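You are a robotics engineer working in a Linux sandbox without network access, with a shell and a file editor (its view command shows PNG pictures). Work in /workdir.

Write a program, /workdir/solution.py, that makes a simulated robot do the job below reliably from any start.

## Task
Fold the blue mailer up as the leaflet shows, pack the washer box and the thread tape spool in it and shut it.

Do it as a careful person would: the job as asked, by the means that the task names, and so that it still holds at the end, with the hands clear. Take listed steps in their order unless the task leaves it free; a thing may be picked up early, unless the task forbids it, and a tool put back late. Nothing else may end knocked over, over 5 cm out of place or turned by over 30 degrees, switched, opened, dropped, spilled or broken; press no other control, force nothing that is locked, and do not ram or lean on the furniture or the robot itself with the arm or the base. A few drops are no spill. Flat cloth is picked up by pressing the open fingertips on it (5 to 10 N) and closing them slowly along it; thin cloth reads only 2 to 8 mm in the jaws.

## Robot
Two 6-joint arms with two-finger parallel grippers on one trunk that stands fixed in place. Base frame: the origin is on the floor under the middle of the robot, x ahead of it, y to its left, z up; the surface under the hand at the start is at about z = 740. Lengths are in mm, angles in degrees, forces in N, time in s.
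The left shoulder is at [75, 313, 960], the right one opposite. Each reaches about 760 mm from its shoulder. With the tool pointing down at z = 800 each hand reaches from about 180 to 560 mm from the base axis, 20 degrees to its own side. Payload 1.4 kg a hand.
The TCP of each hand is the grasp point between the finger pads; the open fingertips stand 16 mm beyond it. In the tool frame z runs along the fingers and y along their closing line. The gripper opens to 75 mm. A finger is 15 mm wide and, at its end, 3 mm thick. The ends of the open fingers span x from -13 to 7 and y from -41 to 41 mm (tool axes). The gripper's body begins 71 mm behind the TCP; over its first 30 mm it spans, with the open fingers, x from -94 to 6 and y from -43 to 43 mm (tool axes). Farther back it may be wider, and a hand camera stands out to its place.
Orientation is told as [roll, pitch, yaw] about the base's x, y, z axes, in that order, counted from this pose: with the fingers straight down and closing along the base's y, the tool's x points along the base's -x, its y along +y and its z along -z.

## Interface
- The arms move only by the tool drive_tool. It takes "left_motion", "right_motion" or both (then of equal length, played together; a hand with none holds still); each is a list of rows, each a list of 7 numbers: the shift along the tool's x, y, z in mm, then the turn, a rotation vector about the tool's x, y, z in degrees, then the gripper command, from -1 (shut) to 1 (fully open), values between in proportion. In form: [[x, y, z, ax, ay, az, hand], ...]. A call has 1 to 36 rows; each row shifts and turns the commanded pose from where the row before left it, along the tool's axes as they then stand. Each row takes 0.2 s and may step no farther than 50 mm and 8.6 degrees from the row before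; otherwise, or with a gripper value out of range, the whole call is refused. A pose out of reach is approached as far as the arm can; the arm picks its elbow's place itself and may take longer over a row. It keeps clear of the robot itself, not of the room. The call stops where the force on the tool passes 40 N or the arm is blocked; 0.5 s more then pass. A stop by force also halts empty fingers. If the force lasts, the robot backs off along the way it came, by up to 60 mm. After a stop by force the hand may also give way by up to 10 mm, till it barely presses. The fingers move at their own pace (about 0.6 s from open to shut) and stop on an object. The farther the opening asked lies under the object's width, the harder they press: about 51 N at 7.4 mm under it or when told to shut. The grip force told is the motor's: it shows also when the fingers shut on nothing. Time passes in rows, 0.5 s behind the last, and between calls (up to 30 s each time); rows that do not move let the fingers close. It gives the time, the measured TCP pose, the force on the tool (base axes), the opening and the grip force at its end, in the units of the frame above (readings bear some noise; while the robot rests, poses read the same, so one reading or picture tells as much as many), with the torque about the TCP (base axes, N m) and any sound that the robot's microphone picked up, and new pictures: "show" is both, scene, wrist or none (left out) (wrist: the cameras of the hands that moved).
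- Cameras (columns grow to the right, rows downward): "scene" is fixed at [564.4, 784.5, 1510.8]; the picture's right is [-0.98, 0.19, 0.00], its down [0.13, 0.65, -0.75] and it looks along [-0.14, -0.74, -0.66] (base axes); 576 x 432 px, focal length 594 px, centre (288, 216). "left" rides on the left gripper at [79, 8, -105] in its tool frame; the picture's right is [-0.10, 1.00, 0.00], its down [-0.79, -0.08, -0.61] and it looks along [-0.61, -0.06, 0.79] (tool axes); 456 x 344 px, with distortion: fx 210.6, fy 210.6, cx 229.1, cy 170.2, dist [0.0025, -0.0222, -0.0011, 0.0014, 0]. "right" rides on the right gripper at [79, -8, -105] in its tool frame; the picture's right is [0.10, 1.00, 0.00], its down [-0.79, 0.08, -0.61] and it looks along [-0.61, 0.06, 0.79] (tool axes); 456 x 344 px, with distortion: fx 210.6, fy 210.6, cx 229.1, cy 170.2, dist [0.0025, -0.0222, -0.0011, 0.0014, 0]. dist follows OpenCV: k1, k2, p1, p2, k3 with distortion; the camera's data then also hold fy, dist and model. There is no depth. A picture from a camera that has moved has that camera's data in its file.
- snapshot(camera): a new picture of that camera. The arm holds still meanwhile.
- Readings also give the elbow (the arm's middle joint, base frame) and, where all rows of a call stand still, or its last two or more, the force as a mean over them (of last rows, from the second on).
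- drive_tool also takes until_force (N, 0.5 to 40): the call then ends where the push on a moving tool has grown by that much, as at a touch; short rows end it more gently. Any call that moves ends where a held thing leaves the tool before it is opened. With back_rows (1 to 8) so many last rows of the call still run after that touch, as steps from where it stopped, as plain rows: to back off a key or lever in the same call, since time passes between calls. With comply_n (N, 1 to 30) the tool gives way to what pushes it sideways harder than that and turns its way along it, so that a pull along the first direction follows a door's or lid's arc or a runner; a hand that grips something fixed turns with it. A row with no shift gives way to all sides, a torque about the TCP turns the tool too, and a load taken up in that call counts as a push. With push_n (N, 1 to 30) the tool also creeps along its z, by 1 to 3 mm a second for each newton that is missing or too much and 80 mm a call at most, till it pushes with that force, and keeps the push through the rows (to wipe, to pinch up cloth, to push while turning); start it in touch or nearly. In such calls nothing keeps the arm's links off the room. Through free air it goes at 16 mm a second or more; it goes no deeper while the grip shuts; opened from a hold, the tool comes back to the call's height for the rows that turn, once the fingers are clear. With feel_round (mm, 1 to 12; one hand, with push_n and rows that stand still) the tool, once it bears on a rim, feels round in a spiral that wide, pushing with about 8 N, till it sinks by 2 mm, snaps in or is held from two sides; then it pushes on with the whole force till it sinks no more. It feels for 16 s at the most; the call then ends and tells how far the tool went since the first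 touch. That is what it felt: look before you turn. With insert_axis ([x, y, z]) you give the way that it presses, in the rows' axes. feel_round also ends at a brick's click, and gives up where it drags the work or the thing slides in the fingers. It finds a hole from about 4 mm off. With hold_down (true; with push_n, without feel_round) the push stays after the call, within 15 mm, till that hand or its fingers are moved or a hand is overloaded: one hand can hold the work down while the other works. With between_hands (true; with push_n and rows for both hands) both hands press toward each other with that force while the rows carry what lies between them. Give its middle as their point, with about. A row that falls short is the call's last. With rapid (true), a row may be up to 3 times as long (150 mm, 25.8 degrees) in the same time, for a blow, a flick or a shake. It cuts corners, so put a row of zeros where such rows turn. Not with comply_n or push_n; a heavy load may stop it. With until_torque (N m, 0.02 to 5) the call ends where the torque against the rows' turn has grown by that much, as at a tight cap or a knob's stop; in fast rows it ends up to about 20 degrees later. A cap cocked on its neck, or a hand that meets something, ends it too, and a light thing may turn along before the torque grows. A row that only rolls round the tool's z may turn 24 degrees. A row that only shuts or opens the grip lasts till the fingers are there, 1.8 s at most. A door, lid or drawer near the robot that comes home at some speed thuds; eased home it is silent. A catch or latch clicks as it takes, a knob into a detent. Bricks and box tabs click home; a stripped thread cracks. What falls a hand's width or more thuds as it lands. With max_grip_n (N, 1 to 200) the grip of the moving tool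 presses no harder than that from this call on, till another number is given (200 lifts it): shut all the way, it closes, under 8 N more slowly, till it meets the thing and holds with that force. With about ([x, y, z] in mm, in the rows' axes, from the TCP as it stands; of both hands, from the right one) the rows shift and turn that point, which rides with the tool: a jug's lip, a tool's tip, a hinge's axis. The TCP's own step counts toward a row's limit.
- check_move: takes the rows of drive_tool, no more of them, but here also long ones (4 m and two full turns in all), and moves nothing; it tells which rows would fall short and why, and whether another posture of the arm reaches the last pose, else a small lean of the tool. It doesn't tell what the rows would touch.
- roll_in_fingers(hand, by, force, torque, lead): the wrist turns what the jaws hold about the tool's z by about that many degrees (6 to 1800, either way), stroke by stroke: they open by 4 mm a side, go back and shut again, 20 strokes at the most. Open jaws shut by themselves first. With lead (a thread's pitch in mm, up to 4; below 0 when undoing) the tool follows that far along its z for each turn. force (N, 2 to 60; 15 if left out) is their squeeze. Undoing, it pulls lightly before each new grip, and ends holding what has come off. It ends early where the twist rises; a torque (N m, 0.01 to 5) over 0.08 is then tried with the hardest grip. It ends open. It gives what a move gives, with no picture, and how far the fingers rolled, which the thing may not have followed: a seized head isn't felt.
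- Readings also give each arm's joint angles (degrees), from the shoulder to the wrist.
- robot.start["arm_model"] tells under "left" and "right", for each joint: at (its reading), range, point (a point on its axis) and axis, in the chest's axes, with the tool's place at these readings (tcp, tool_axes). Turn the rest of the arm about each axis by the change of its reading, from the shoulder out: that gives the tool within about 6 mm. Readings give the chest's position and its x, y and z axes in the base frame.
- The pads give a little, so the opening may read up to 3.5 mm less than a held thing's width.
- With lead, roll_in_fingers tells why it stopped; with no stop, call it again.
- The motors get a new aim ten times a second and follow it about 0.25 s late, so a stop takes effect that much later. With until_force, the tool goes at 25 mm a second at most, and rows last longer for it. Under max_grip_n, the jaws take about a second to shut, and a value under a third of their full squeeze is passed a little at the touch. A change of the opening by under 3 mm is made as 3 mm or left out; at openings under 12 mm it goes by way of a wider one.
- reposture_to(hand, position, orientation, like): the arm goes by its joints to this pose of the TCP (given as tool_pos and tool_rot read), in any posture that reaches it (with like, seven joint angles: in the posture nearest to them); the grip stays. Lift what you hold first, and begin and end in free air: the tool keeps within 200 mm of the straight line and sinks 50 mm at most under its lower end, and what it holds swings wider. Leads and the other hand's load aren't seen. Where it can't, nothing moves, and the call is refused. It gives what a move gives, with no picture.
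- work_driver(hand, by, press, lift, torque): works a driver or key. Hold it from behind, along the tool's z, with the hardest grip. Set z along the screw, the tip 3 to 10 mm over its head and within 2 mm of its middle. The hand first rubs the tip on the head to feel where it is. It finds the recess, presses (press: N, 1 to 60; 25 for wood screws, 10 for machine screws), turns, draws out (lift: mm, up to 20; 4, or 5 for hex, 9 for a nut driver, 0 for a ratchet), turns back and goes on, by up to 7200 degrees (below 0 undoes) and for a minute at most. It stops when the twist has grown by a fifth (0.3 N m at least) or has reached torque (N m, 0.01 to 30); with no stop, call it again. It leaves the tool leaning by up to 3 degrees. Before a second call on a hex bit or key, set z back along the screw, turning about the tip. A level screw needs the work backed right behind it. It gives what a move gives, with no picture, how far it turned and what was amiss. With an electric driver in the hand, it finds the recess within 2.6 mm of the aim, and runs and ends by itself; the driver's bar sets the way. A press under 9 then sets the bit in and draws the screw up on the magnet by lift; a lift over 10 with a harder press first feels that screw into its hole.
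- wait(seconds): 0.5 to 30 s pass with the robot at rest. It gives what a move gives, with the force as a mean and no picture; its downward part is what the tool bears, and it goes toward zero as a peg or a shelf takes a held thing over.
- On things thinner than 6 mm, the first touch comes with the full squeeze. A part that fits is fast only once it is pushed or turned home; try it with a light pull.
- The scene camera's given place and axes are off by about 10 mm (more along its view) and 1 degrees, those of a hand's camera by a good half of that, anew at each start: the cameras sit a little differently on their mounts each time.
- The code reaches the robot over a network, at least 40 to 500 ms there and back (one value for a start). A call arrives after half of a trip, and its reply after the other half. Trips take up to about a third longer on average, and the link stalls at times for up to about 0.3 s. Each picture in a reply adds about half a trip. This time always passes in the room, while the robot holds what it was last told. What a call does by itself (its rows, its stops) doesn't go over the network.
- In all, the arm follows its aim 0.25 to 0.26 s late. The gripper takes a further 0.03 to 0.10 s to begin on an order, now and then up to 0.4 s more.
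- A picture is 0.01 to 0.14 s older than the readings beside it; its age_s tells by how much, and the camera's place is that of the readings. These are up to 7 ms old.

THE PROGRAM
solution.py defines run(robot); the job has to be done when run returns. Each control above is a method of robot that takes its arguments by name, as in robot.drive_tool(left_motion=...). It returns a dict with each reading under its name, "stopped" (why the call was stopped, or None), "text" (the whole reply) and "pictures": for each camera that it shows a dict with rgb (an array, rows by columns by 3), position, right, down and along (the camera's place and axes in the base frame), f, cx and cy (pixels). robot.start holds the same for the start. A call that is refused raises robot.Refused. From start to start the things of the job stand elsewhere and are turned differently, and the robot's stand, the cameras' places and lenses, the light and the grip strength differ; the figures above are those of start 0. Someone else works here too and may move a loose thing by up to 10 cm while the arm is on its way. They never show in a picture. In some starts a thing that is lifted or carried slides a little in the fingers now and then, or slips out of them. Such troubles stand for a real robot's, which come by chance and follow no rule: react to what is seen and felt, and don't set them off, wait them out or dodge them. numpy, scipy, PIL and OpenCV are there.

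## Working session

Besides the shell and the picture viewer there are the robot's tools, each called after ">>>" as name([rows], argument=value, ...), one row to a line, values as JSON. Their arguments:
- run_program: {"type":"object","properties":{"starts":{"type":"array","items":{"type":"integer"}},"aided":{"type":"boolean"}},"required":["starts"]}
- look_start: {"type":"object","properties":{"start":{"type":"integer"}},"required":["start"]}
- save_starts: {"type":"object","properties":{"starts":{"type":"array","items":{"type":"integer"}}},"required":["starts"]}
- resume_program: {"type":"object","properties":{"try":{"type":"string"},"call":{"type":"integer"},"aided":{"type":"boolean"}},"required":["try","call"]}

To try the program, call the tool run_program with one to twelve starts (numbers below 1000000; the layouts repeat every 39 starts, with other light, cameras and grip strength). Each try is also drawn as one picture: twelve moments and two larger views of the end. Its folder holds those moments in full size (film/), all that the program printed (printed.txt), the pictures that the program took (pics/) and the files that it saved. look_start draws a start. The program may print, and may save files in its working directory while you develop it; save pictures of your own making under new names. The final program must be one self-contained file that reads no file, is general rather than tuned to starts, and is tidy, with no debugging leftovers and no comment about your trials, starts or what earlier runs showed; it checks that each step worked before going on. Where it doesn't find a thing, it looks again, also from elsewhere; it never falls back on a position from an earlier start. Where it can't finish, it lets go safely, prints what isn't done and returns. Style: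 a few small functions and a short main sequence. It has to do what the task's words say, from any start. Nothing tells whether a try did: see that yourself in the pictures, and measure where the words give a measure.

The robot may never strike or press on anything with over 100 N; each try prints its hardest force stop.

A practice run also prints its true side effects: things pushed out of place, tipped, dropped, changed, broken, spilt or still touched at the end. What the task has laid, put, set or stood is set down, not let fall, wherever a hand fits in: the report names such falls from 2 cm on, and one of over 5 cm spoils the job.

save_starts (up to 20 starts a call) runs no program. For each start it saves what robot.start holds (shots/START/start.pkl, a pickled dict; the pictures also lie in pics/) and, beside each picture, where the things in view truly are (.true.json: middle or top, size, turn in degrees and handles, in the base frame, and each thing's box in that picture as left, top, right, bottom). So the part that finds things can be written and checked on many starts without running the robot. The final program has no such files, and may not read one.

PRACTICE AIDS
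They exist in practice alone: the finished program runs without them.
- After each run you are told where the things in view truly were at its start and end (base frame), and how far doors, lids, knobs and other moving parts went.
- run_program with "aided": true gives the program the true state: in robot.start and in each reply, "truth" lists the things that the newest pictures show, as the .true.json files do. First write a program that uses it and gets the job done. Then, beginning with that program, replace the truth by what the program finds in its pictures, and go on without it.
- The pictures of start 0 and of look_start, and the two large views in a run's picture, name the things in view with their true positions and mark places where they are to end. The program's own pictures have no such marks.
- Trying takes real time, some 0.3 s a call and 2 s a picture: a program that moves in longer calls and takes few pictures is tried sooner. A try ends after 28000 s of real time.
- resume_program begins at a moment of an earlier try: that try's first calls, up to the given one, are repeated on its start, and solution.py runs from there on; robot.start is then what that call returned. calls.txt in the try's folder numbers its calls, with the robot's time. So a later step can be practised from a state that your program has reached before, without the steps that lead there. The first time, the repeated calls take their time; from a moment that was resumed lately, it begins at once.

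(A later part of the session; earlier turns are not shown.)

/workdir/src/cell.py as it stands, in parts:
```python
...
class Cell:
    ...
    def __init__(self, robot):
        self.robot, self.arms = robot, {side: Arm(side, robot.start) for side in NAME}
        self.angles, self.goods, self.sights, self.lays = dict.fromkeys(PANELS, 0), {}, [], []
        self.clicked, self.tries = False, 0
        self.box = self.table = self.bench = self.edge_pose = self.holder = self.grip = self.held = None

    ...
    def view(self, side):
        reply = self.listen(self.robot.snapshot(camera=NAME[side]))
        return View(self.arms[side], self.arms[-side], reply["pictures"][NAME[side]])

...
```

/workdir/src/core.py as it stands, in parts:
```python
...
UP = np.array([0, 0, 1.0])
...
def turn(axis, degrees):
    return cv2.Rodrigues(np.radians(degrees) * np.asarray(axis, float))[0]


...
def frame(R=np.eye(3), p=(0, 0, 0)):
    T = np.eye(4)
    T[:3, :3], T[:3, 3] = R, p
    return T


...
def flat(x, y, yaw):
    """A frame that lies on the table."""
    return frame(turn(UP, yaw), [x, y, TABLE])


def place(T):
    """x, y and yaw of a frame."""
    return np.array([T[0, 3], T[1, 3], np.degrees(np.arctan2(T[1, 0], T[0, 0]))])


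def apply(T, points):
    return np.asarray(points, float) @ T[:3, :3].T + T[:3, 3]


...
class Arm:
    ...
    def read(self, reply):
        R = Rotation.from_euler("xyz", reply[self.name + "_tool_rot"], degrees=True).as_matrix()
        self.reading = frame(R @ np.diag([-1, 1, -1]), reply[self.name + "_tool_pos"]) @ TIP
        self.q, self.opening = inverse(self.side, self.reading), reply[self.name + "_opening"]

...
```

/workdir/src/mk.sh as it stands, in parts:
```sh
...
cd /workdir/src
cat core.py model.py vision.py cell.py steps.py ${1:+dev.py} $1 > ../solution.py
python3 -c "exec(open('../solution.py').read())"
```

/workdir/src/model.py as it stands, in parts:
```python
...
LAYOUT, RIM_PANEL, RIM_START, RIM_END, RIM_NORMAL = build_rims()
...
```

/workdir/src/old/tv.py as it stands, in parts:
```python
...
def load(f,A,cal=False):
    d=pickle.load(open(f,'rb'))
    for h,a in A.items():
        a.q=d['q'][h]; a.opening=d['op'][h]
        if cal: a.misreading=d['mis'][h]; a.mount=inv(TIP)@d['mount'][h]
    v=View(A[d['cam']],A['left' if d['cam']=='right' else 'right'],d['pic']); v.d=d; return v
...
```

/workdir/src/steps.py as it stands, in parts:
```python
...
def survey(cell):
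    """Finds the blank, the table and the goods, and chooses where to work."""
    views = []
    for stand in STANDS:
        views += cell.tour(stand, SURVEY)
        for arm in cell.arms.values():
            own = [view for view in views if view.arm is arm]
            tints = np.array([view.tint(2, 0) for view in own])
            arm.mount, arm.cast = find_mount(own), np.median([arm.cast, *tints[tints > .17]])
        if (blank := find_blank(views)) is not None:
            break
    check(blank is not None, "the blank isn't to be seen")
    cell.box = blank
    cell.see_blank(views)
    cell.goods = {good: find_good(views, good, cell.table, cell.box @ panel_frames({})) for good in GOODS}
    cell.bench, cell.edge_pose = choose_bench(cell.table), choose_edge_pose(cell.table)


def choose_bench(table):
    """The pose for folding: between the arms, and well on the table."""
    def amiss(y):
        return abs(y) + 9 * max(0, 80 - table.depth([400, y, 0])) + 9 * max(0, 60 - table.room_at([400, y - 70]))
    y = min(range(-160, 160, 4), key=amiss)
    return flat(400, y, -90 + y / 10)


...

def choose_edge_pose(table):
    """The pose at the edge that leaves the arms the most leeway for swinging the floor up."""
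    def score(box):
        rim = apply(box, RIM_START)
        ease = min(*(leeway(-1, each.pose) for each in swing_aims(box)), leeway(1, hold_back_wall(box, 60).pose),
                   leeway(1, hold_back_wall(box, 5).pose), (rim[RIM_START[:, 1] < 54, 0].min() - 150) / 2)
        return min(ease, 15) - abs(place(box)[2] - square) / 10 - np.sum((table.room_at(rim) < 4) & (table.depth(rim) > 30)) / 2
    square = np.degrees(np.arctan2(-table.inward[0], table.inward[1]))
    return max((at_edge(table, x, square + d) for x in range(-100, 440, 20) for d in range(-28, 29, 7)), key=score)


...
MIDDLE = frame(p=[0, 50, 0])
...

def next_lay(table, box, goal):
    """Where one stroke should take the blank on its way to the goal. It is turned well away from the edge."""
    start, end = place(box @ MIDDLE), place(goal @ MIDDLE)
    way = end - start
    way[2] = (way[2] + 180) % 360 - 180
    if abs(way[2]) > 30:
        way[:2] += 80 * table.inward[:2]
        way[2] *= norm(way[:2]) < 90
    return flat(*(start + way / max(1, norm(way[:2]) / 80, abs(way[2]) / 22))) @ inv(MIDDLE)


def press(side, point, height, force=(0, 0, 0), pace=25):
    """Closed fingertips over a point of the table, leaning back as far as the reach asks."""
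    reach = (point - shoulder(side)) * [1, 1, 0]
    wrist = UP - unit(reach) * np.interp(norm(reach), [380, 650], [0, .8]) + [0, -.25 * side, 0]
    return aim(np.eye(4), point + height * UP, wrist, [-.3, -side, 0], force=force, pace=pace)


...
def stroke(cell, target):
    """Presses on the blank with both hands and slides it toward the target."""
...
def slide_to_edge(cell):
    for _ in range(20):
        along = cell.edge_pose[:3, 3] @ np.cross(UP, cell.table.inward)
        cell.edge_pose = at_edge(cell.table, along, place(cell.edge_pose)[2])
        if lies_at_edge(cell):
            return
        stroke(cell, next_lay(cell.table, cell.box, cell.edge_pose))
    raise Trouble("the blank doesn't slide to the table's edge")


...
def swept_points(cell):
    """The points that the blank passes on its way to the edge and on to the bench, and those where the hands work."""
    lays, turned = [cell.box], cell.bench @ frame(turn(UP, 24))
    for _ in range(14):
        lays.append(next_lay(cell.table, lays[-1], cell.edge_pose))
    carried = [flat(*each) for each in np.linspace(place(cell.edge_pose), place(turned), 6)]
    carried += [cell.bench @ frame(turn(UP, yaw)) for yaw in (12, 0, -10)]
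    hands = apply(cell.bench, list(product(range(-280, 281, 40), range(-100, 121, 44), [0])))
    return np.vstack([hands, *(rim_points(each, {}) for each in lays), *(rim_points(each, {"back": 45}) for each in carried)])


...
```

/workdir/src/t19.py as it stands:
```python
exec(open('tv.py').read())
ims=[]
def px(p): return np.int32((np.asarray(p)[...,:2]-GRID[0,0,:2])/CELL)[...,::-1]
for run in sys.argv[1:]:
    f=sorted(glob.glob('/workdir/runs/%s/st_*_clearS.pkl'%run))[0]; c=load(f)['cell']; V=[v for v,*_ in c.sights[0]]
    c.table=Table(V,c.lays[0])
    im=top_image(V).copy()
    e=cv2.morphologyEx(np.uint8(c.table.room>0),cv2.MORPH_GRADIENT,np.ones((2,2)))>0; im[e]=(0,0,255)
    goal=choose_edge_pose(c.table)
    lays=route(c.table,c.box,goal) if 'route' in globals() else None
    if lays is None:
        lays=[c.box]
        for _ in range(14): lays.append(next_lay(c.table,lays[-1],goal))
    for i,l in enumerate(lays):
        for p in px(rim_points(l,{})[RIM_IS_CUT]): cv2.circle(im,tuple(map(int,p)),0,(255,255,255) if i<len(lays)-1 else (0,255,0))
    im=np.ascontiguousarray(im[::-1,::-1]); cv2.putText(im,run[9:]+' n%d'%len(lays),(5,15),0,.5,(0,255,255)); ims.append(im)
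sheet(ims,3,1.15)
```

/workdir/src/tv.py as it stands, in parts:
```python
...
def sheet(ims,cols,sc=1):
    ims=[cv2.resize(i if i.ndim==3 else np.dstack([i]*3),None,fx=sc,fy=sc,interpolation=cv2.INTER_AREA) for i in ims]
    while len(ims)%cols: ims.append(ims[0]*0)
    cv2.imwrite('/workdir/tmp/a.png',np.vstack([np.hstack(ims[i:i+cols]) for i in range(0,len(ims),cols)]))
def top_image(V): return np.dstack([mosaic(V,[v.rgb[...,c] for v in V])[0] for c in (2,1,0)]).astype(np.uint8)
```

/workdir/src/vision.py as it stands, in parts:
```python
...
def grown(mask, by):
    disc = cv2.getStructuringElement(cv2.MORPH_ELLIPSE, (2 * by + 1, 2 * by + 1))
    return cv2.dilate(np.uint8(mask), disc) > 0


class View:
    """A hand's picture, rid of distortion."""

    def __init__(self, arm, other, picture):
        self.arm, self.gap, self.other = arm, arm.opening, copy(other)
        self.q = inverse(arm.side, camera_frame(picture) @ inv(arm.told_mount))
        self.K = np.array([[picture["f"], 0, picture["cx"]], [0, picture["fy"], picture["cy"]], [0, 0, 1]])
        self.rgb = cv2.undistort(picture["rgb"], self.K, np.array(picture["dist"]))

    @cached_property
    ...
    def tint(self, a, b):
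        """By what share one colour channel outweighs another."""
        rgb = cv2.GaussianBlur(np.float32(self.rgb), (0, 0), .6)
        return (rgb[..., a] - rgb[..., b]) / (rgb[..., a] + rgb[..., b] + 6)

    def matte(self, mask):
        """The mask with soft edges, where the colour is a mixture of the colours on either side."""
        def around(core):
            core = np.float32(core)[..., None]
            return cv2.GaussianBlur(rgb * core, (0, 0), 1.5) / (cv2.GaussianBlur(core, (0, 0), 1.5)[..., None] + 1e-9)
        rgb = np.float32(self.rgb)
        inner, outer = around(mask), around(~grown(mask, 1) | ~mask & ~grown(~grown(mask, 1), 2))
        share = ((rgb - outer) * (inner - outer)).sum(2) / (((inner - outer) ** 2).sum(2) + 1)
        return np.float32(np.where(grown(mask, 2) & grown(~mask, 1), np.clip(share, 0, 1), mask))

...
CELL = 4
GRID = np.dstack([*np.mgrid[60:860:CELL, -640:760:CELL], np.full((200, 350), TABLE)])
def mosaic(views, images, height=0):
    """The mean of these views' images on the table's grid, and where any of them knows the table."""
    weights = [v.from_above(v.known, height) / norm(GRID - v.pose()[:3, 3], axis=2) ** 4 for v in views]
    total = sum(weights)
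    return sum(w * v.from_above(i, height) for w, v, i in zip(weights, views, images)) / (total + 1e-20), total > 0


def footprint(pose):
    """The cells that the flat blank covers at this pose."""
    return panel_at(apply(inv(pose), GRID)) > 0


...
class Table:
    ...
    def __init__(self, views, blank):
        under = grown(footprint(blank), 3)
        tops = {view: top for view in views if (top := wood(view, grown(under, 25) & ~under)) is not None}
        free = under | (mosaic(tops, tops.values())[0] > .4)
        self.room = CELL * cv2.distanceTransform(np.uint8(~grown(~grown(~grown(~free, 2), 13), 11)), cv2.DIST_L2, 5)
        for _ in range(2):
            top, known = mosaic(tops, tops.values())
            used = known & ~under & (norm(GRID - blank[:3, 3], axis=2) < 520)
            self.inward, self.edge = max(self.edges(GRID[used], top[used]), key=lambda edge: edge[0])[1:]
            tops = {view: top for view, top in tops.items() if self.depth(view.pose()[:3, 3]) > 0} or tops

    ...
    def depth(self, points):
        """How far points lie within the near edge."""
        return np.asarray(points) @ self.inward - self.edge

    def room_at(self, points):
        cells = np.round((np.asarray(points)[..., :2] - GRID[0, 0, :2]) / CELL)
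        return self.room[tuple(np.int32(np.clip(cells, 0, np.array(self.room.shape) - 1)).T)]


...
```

View /workdir/tmp/a.png

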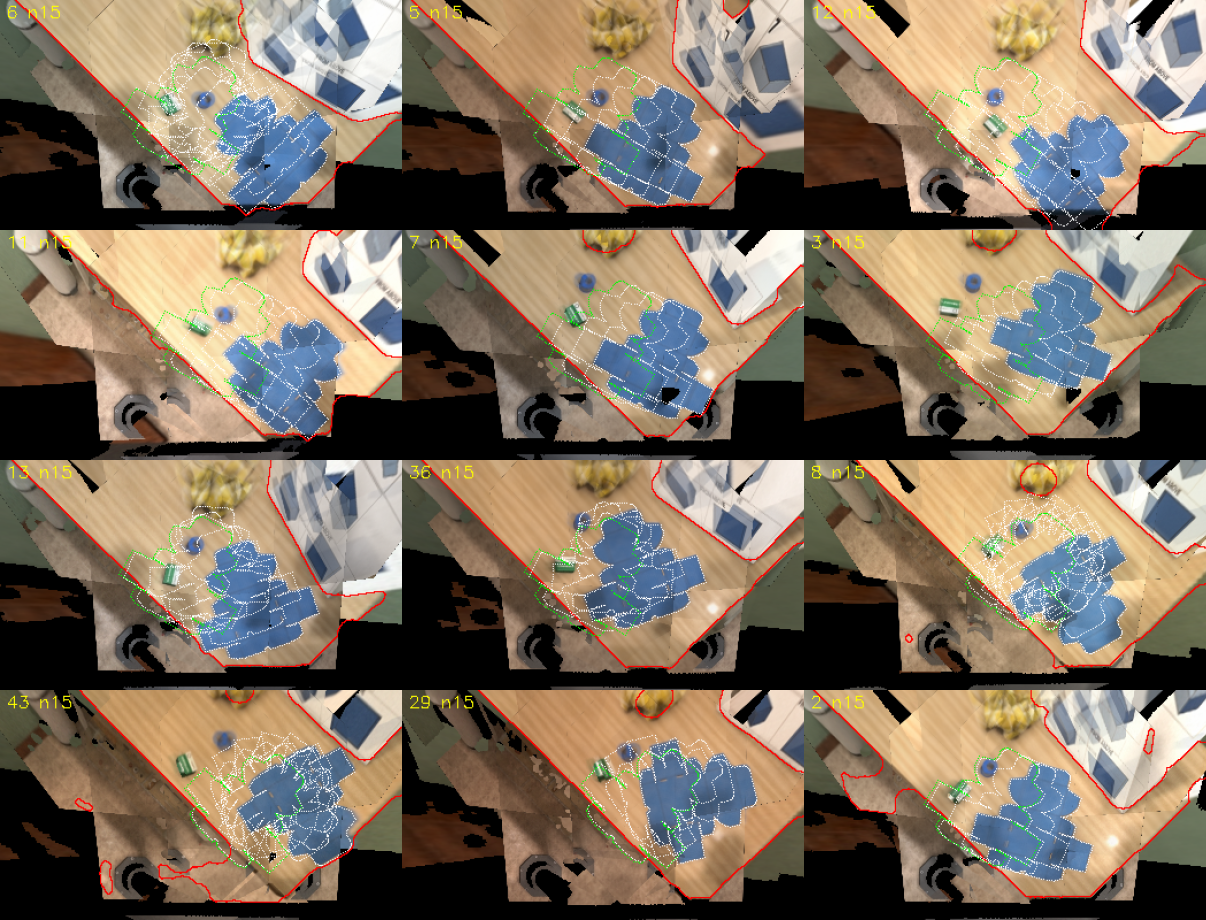

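```bash
cd /workdir/src; cat > t20.py <<'EOF'
exec(open('tv.py').read())
ims=[]
for run in sys.argv[1:]:
    f=sorted(glob.glob('/workdir/runs/%s/st_*_clearS.pkl'%run))[0]; c=load(f)['cell']; V=[v for v,*_ in c.sights[0]]
    under=grown(footprint(c.lays[0]),3); ring=grown(under,25)&~under&(c.table.depth(GRID)>20)
    a=mosaic(V,[v.tint(0,1) for v in V])[0]; b=mosaic(V,[v.tint(1,2) for v in V])[0]
    a0,b0=np.median(a[ring]),np.median(b[ring]); print(run,'%.3f %.3f'%(a0,b0))
    odd=mosaic(V,[np.float32((abs(v.tint(0,1)-a0*v.tint(1,2)/b0)>.06)) for v in V])[0]
    ims+=[np.ascontiguousarray(x[::-1,::-1][:130,20:270]) for x in (top_image(V),np.uint8(np.clip(128+(a-a0)*1500,0,255)),np.uint8(np.clip(128+(b-b0)*700,0,255)),np.uint8(odd*255))]
sheet(ims,4,1.15)
EOF
python3 t20.py 064_start{6,5,12,2,1} 062_start{13,36}
```

```text
064_start6 0.055 0.107
064_start5 0.099 0.142
064_start12 0.084 0.132
064_start2 0.091 0.139
064_start1 0.102 0.137
062_start13 0.077 0.118
062_start36 0.100 0.142
```

View /workdir/tmp/a.png

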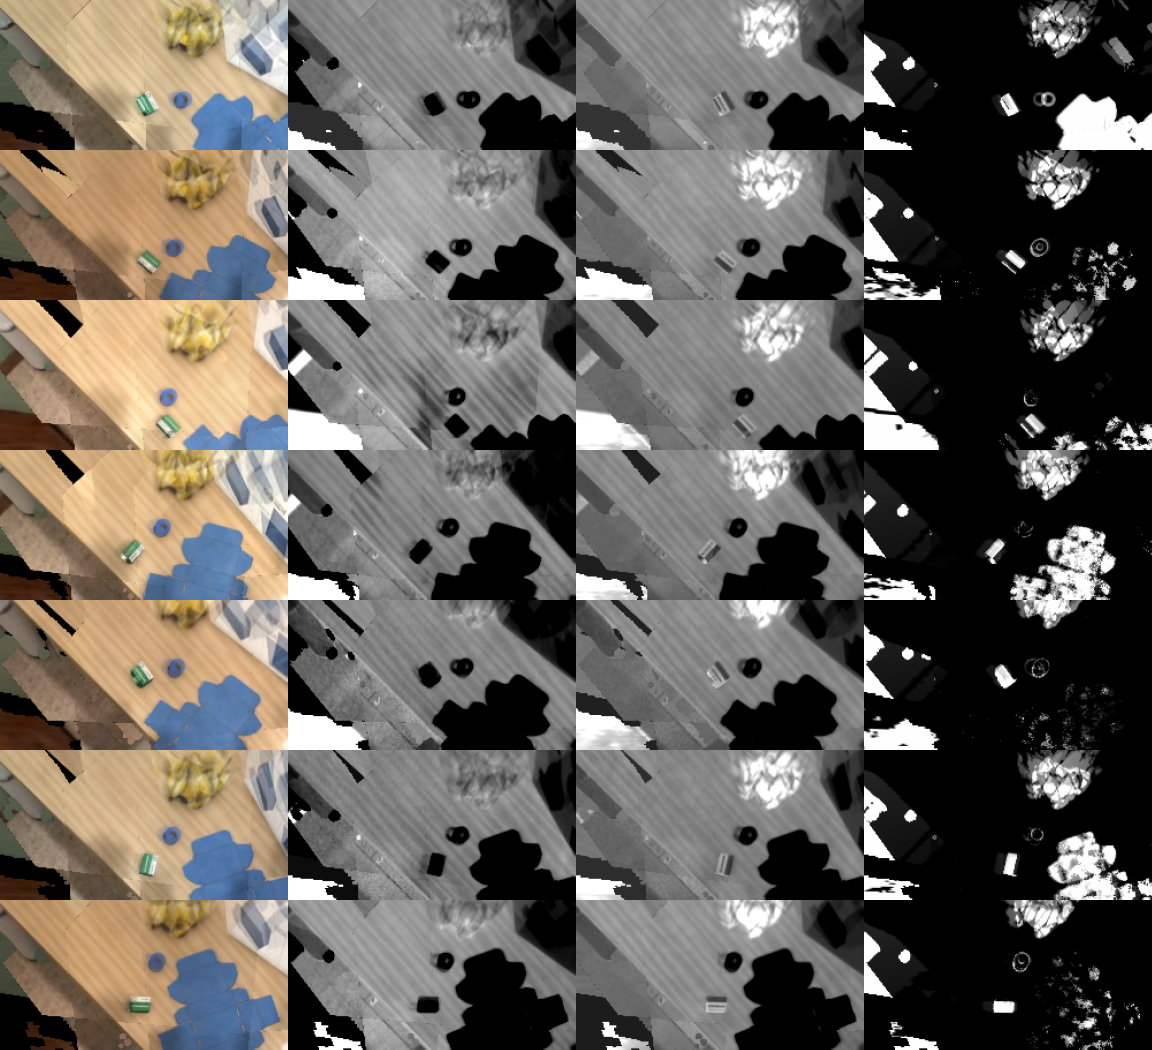

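```bash
cd /workdir/src; python3 - <<'EOF'
s=open('vision.py').read()
old=s[s.index("        free = under | (mosaic(tops"):s.index("        for _ in range(2):\n            top, known")]
new='''        bare, yellow = mosaic(tops, tops.values())[0] > .4, mosaic(views, [view.tint(1, 2) for view in views])[0]
        cloth = regrown(yellow > np.median(yellow[bare]) + .06, 4, -13, 11)
        free = regrown(under | bare, -2, 13, -11) & ~cloth
        self.room = CELL * cv2.distanceTransform(np.uint8(free), cv2.DIST_L2, 5)
'''
s=s.replace(old,new)
s=s.replace('''class View:
''','''def regrown(mask, *amounts):
    """The mask grown, or shrunk where an amount is below zero, by each amount in turn."""
    for by in amounts:
        mask = grown(mask, by) if by > 0 else ~grown(~mask, -by)
    return mask


class View:
''')
s=s.replace("around(~grown(mask, 1) | ~mask & ~grown(~grown(mask, 1), 2))","around(~grown(mask, 1) | ~mask & regrown(mask, 1, -2))")
open('vision.py','w').write(s)

s=open('steps.py').read()
a=s.index("def next_lay"); b=s.index("def press(side")
s=s[:a]+'''def route(box, goal, turning):
    """The blank's poses after each stroke on its way to the goal. A wide turn is made at the turning place."""
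    here, end, lays = place(box @ MIDDLE), place(goal @ MIDDLE), []
    while not lays or norm(way) > 1:
        way = end - here
        way[2] = (way[2] + 180) % 360 - 180
        if abs(way[2]) > 30:
            way[:2] = turning[:2] - here[:2]
            way[2] *= norm(way[:2]) < 90
        here = here + way / max(1, norm(way[:2]) / 80, abs(way[2]) / 22)
        lays.append(flat(*here) @ inv(MIDDLE))
    return lays


def choose_turning_place(table, box, goal):
    """Where to turn the blank, so that it sweeps nothing away and doesn't hang far over the edge."""
    def cost(turning):
        lays = route(box, goal, turning)
        rims = np.vstack([apply(lay, RIM_START) for lay in lays])
        return len(lays) + crowding(table, rims) / 3 + np.sum(table.depth(rims) < -50) / 15
    middle, along = apply(goal, MIDDLE[:3, 3]), np.cross(UP, table.inward)
    return min((middle + x * along + y * table.inward for x in range(-200, 41, 40) for y in range(0, 101, 20)), key=cost)


'''+s[b:]
s=s.replace('''def choose_edge_pose(table):''','''def crowding(table, points):
    """About how many of these points lie on or beside something that stands on the table."""
    return np.sum(np.clip(1 - table.room_at(points) / 20, 0, 1) * (table.depth(points) > 35))


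def choose_edge_pose(table):''')
s=s.replace("""- np.sum((table.room_at(rim) < 4) & (table.depth(rim) > 30)) / 2""","""- crowding(table, rim) / 3""")
s=s.replace("""choose_bench(cell.table), choose_edge_pose(cell.table)
""","""choose_bench(cell.table), choose_edge_pose(cell.table)
    cell.turning = choose_turning_place(cell.table, cell.box, cell.edge_pose)
""")
s=s.replace("stroke(cell, next_lay(cell.table, cell.box, cell.edge_pose))","stroke(cell, route(cell.box, cell.edge_pose, cell.turning)[0])")
s=s.replace("""    lays, turned = [cell.box], cell.bench @ frame(turn(UP, 24))
    for _ in range(14):
        lays.append(next_lay(cell.table, lays[-1], cell.edge_pose))
""","""    lays, turned = [cell.box, *route(cell.box, cell.edge_pose, cell.turning)], cell.bench @ frame(turn(UP, 24))
""")
open('steps.py','w').write(s)
s=open('cell.py').read()
s=s.replace("self.box = self.table = self.bench = self.edge_pose = self.holder = self.grip = self.held = None","self.box = self.table = self.bench = self.edge_pose = self.turning = self.holder = self.grip = self.held = None")
open('cell.py','w').write(s)
s=open('t19.py').read()
s=s.replace("route(c.table,c.box,goal)","route(c.box,goal,choose_turning_place(c.table,c.box,goal))")
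open('t19.py','w').write(s)
EOF
python3 t19.py 064_start{6,5,12,11,7,3} 062_start{13,36,8,43,29} 064_start2
```

```text
(no output)
```

```bash
cd /workdir; ls; ls src; wc -l src/*.py
```

```text
dev
pics
runs
shots
solution.py
src
start0
tmp
cell.py
core.py
dev.py
dry.py
lg.sh
lk.py
lt.sh
mk.sh
model.py
old
rows.py
steps.py
steps_list.txt
t1.py
t10.py
t11.py
t12.py
t13.py
t14.py
t15.py
t16.py
t17.py
t18.py
t19.py
t2.py
t20.py
t3.py
t4.py
t5.py
t6.py
t7.py
t8.py
t9.py
tv.py
vision.py
x1.py
x2.py
   131 src/cell.py
   235 src/core.py
   120 src/dev.py
    60 src/dry.py
     7 src/lk.py
    77 src/model.py
    31 src/rows.py
   754 src/steps.py
    12 src/t1.py
     7 src/t10.py
     3 src/t11.py
     8 src/t12.py
    25 src/t13.py
    15 src/t14.py
    17 src/t15.py
    11 src/t16.py
    20 src/t17.py
     9 src/t18.py
    17 src/t19.py
     8 src/t2.py
    10 src/t20.py
    47 src/t3.py
    13 src/t4.py
     9 src/t5.py
    14 src/t6.py
    13 src/t7.py
     8 src/t8.py
    13 src/t9.py
    27 src/tv.py
   338 src/vision.py
     4 src/x1.py
    18 src/x2.py
  2081 total
```

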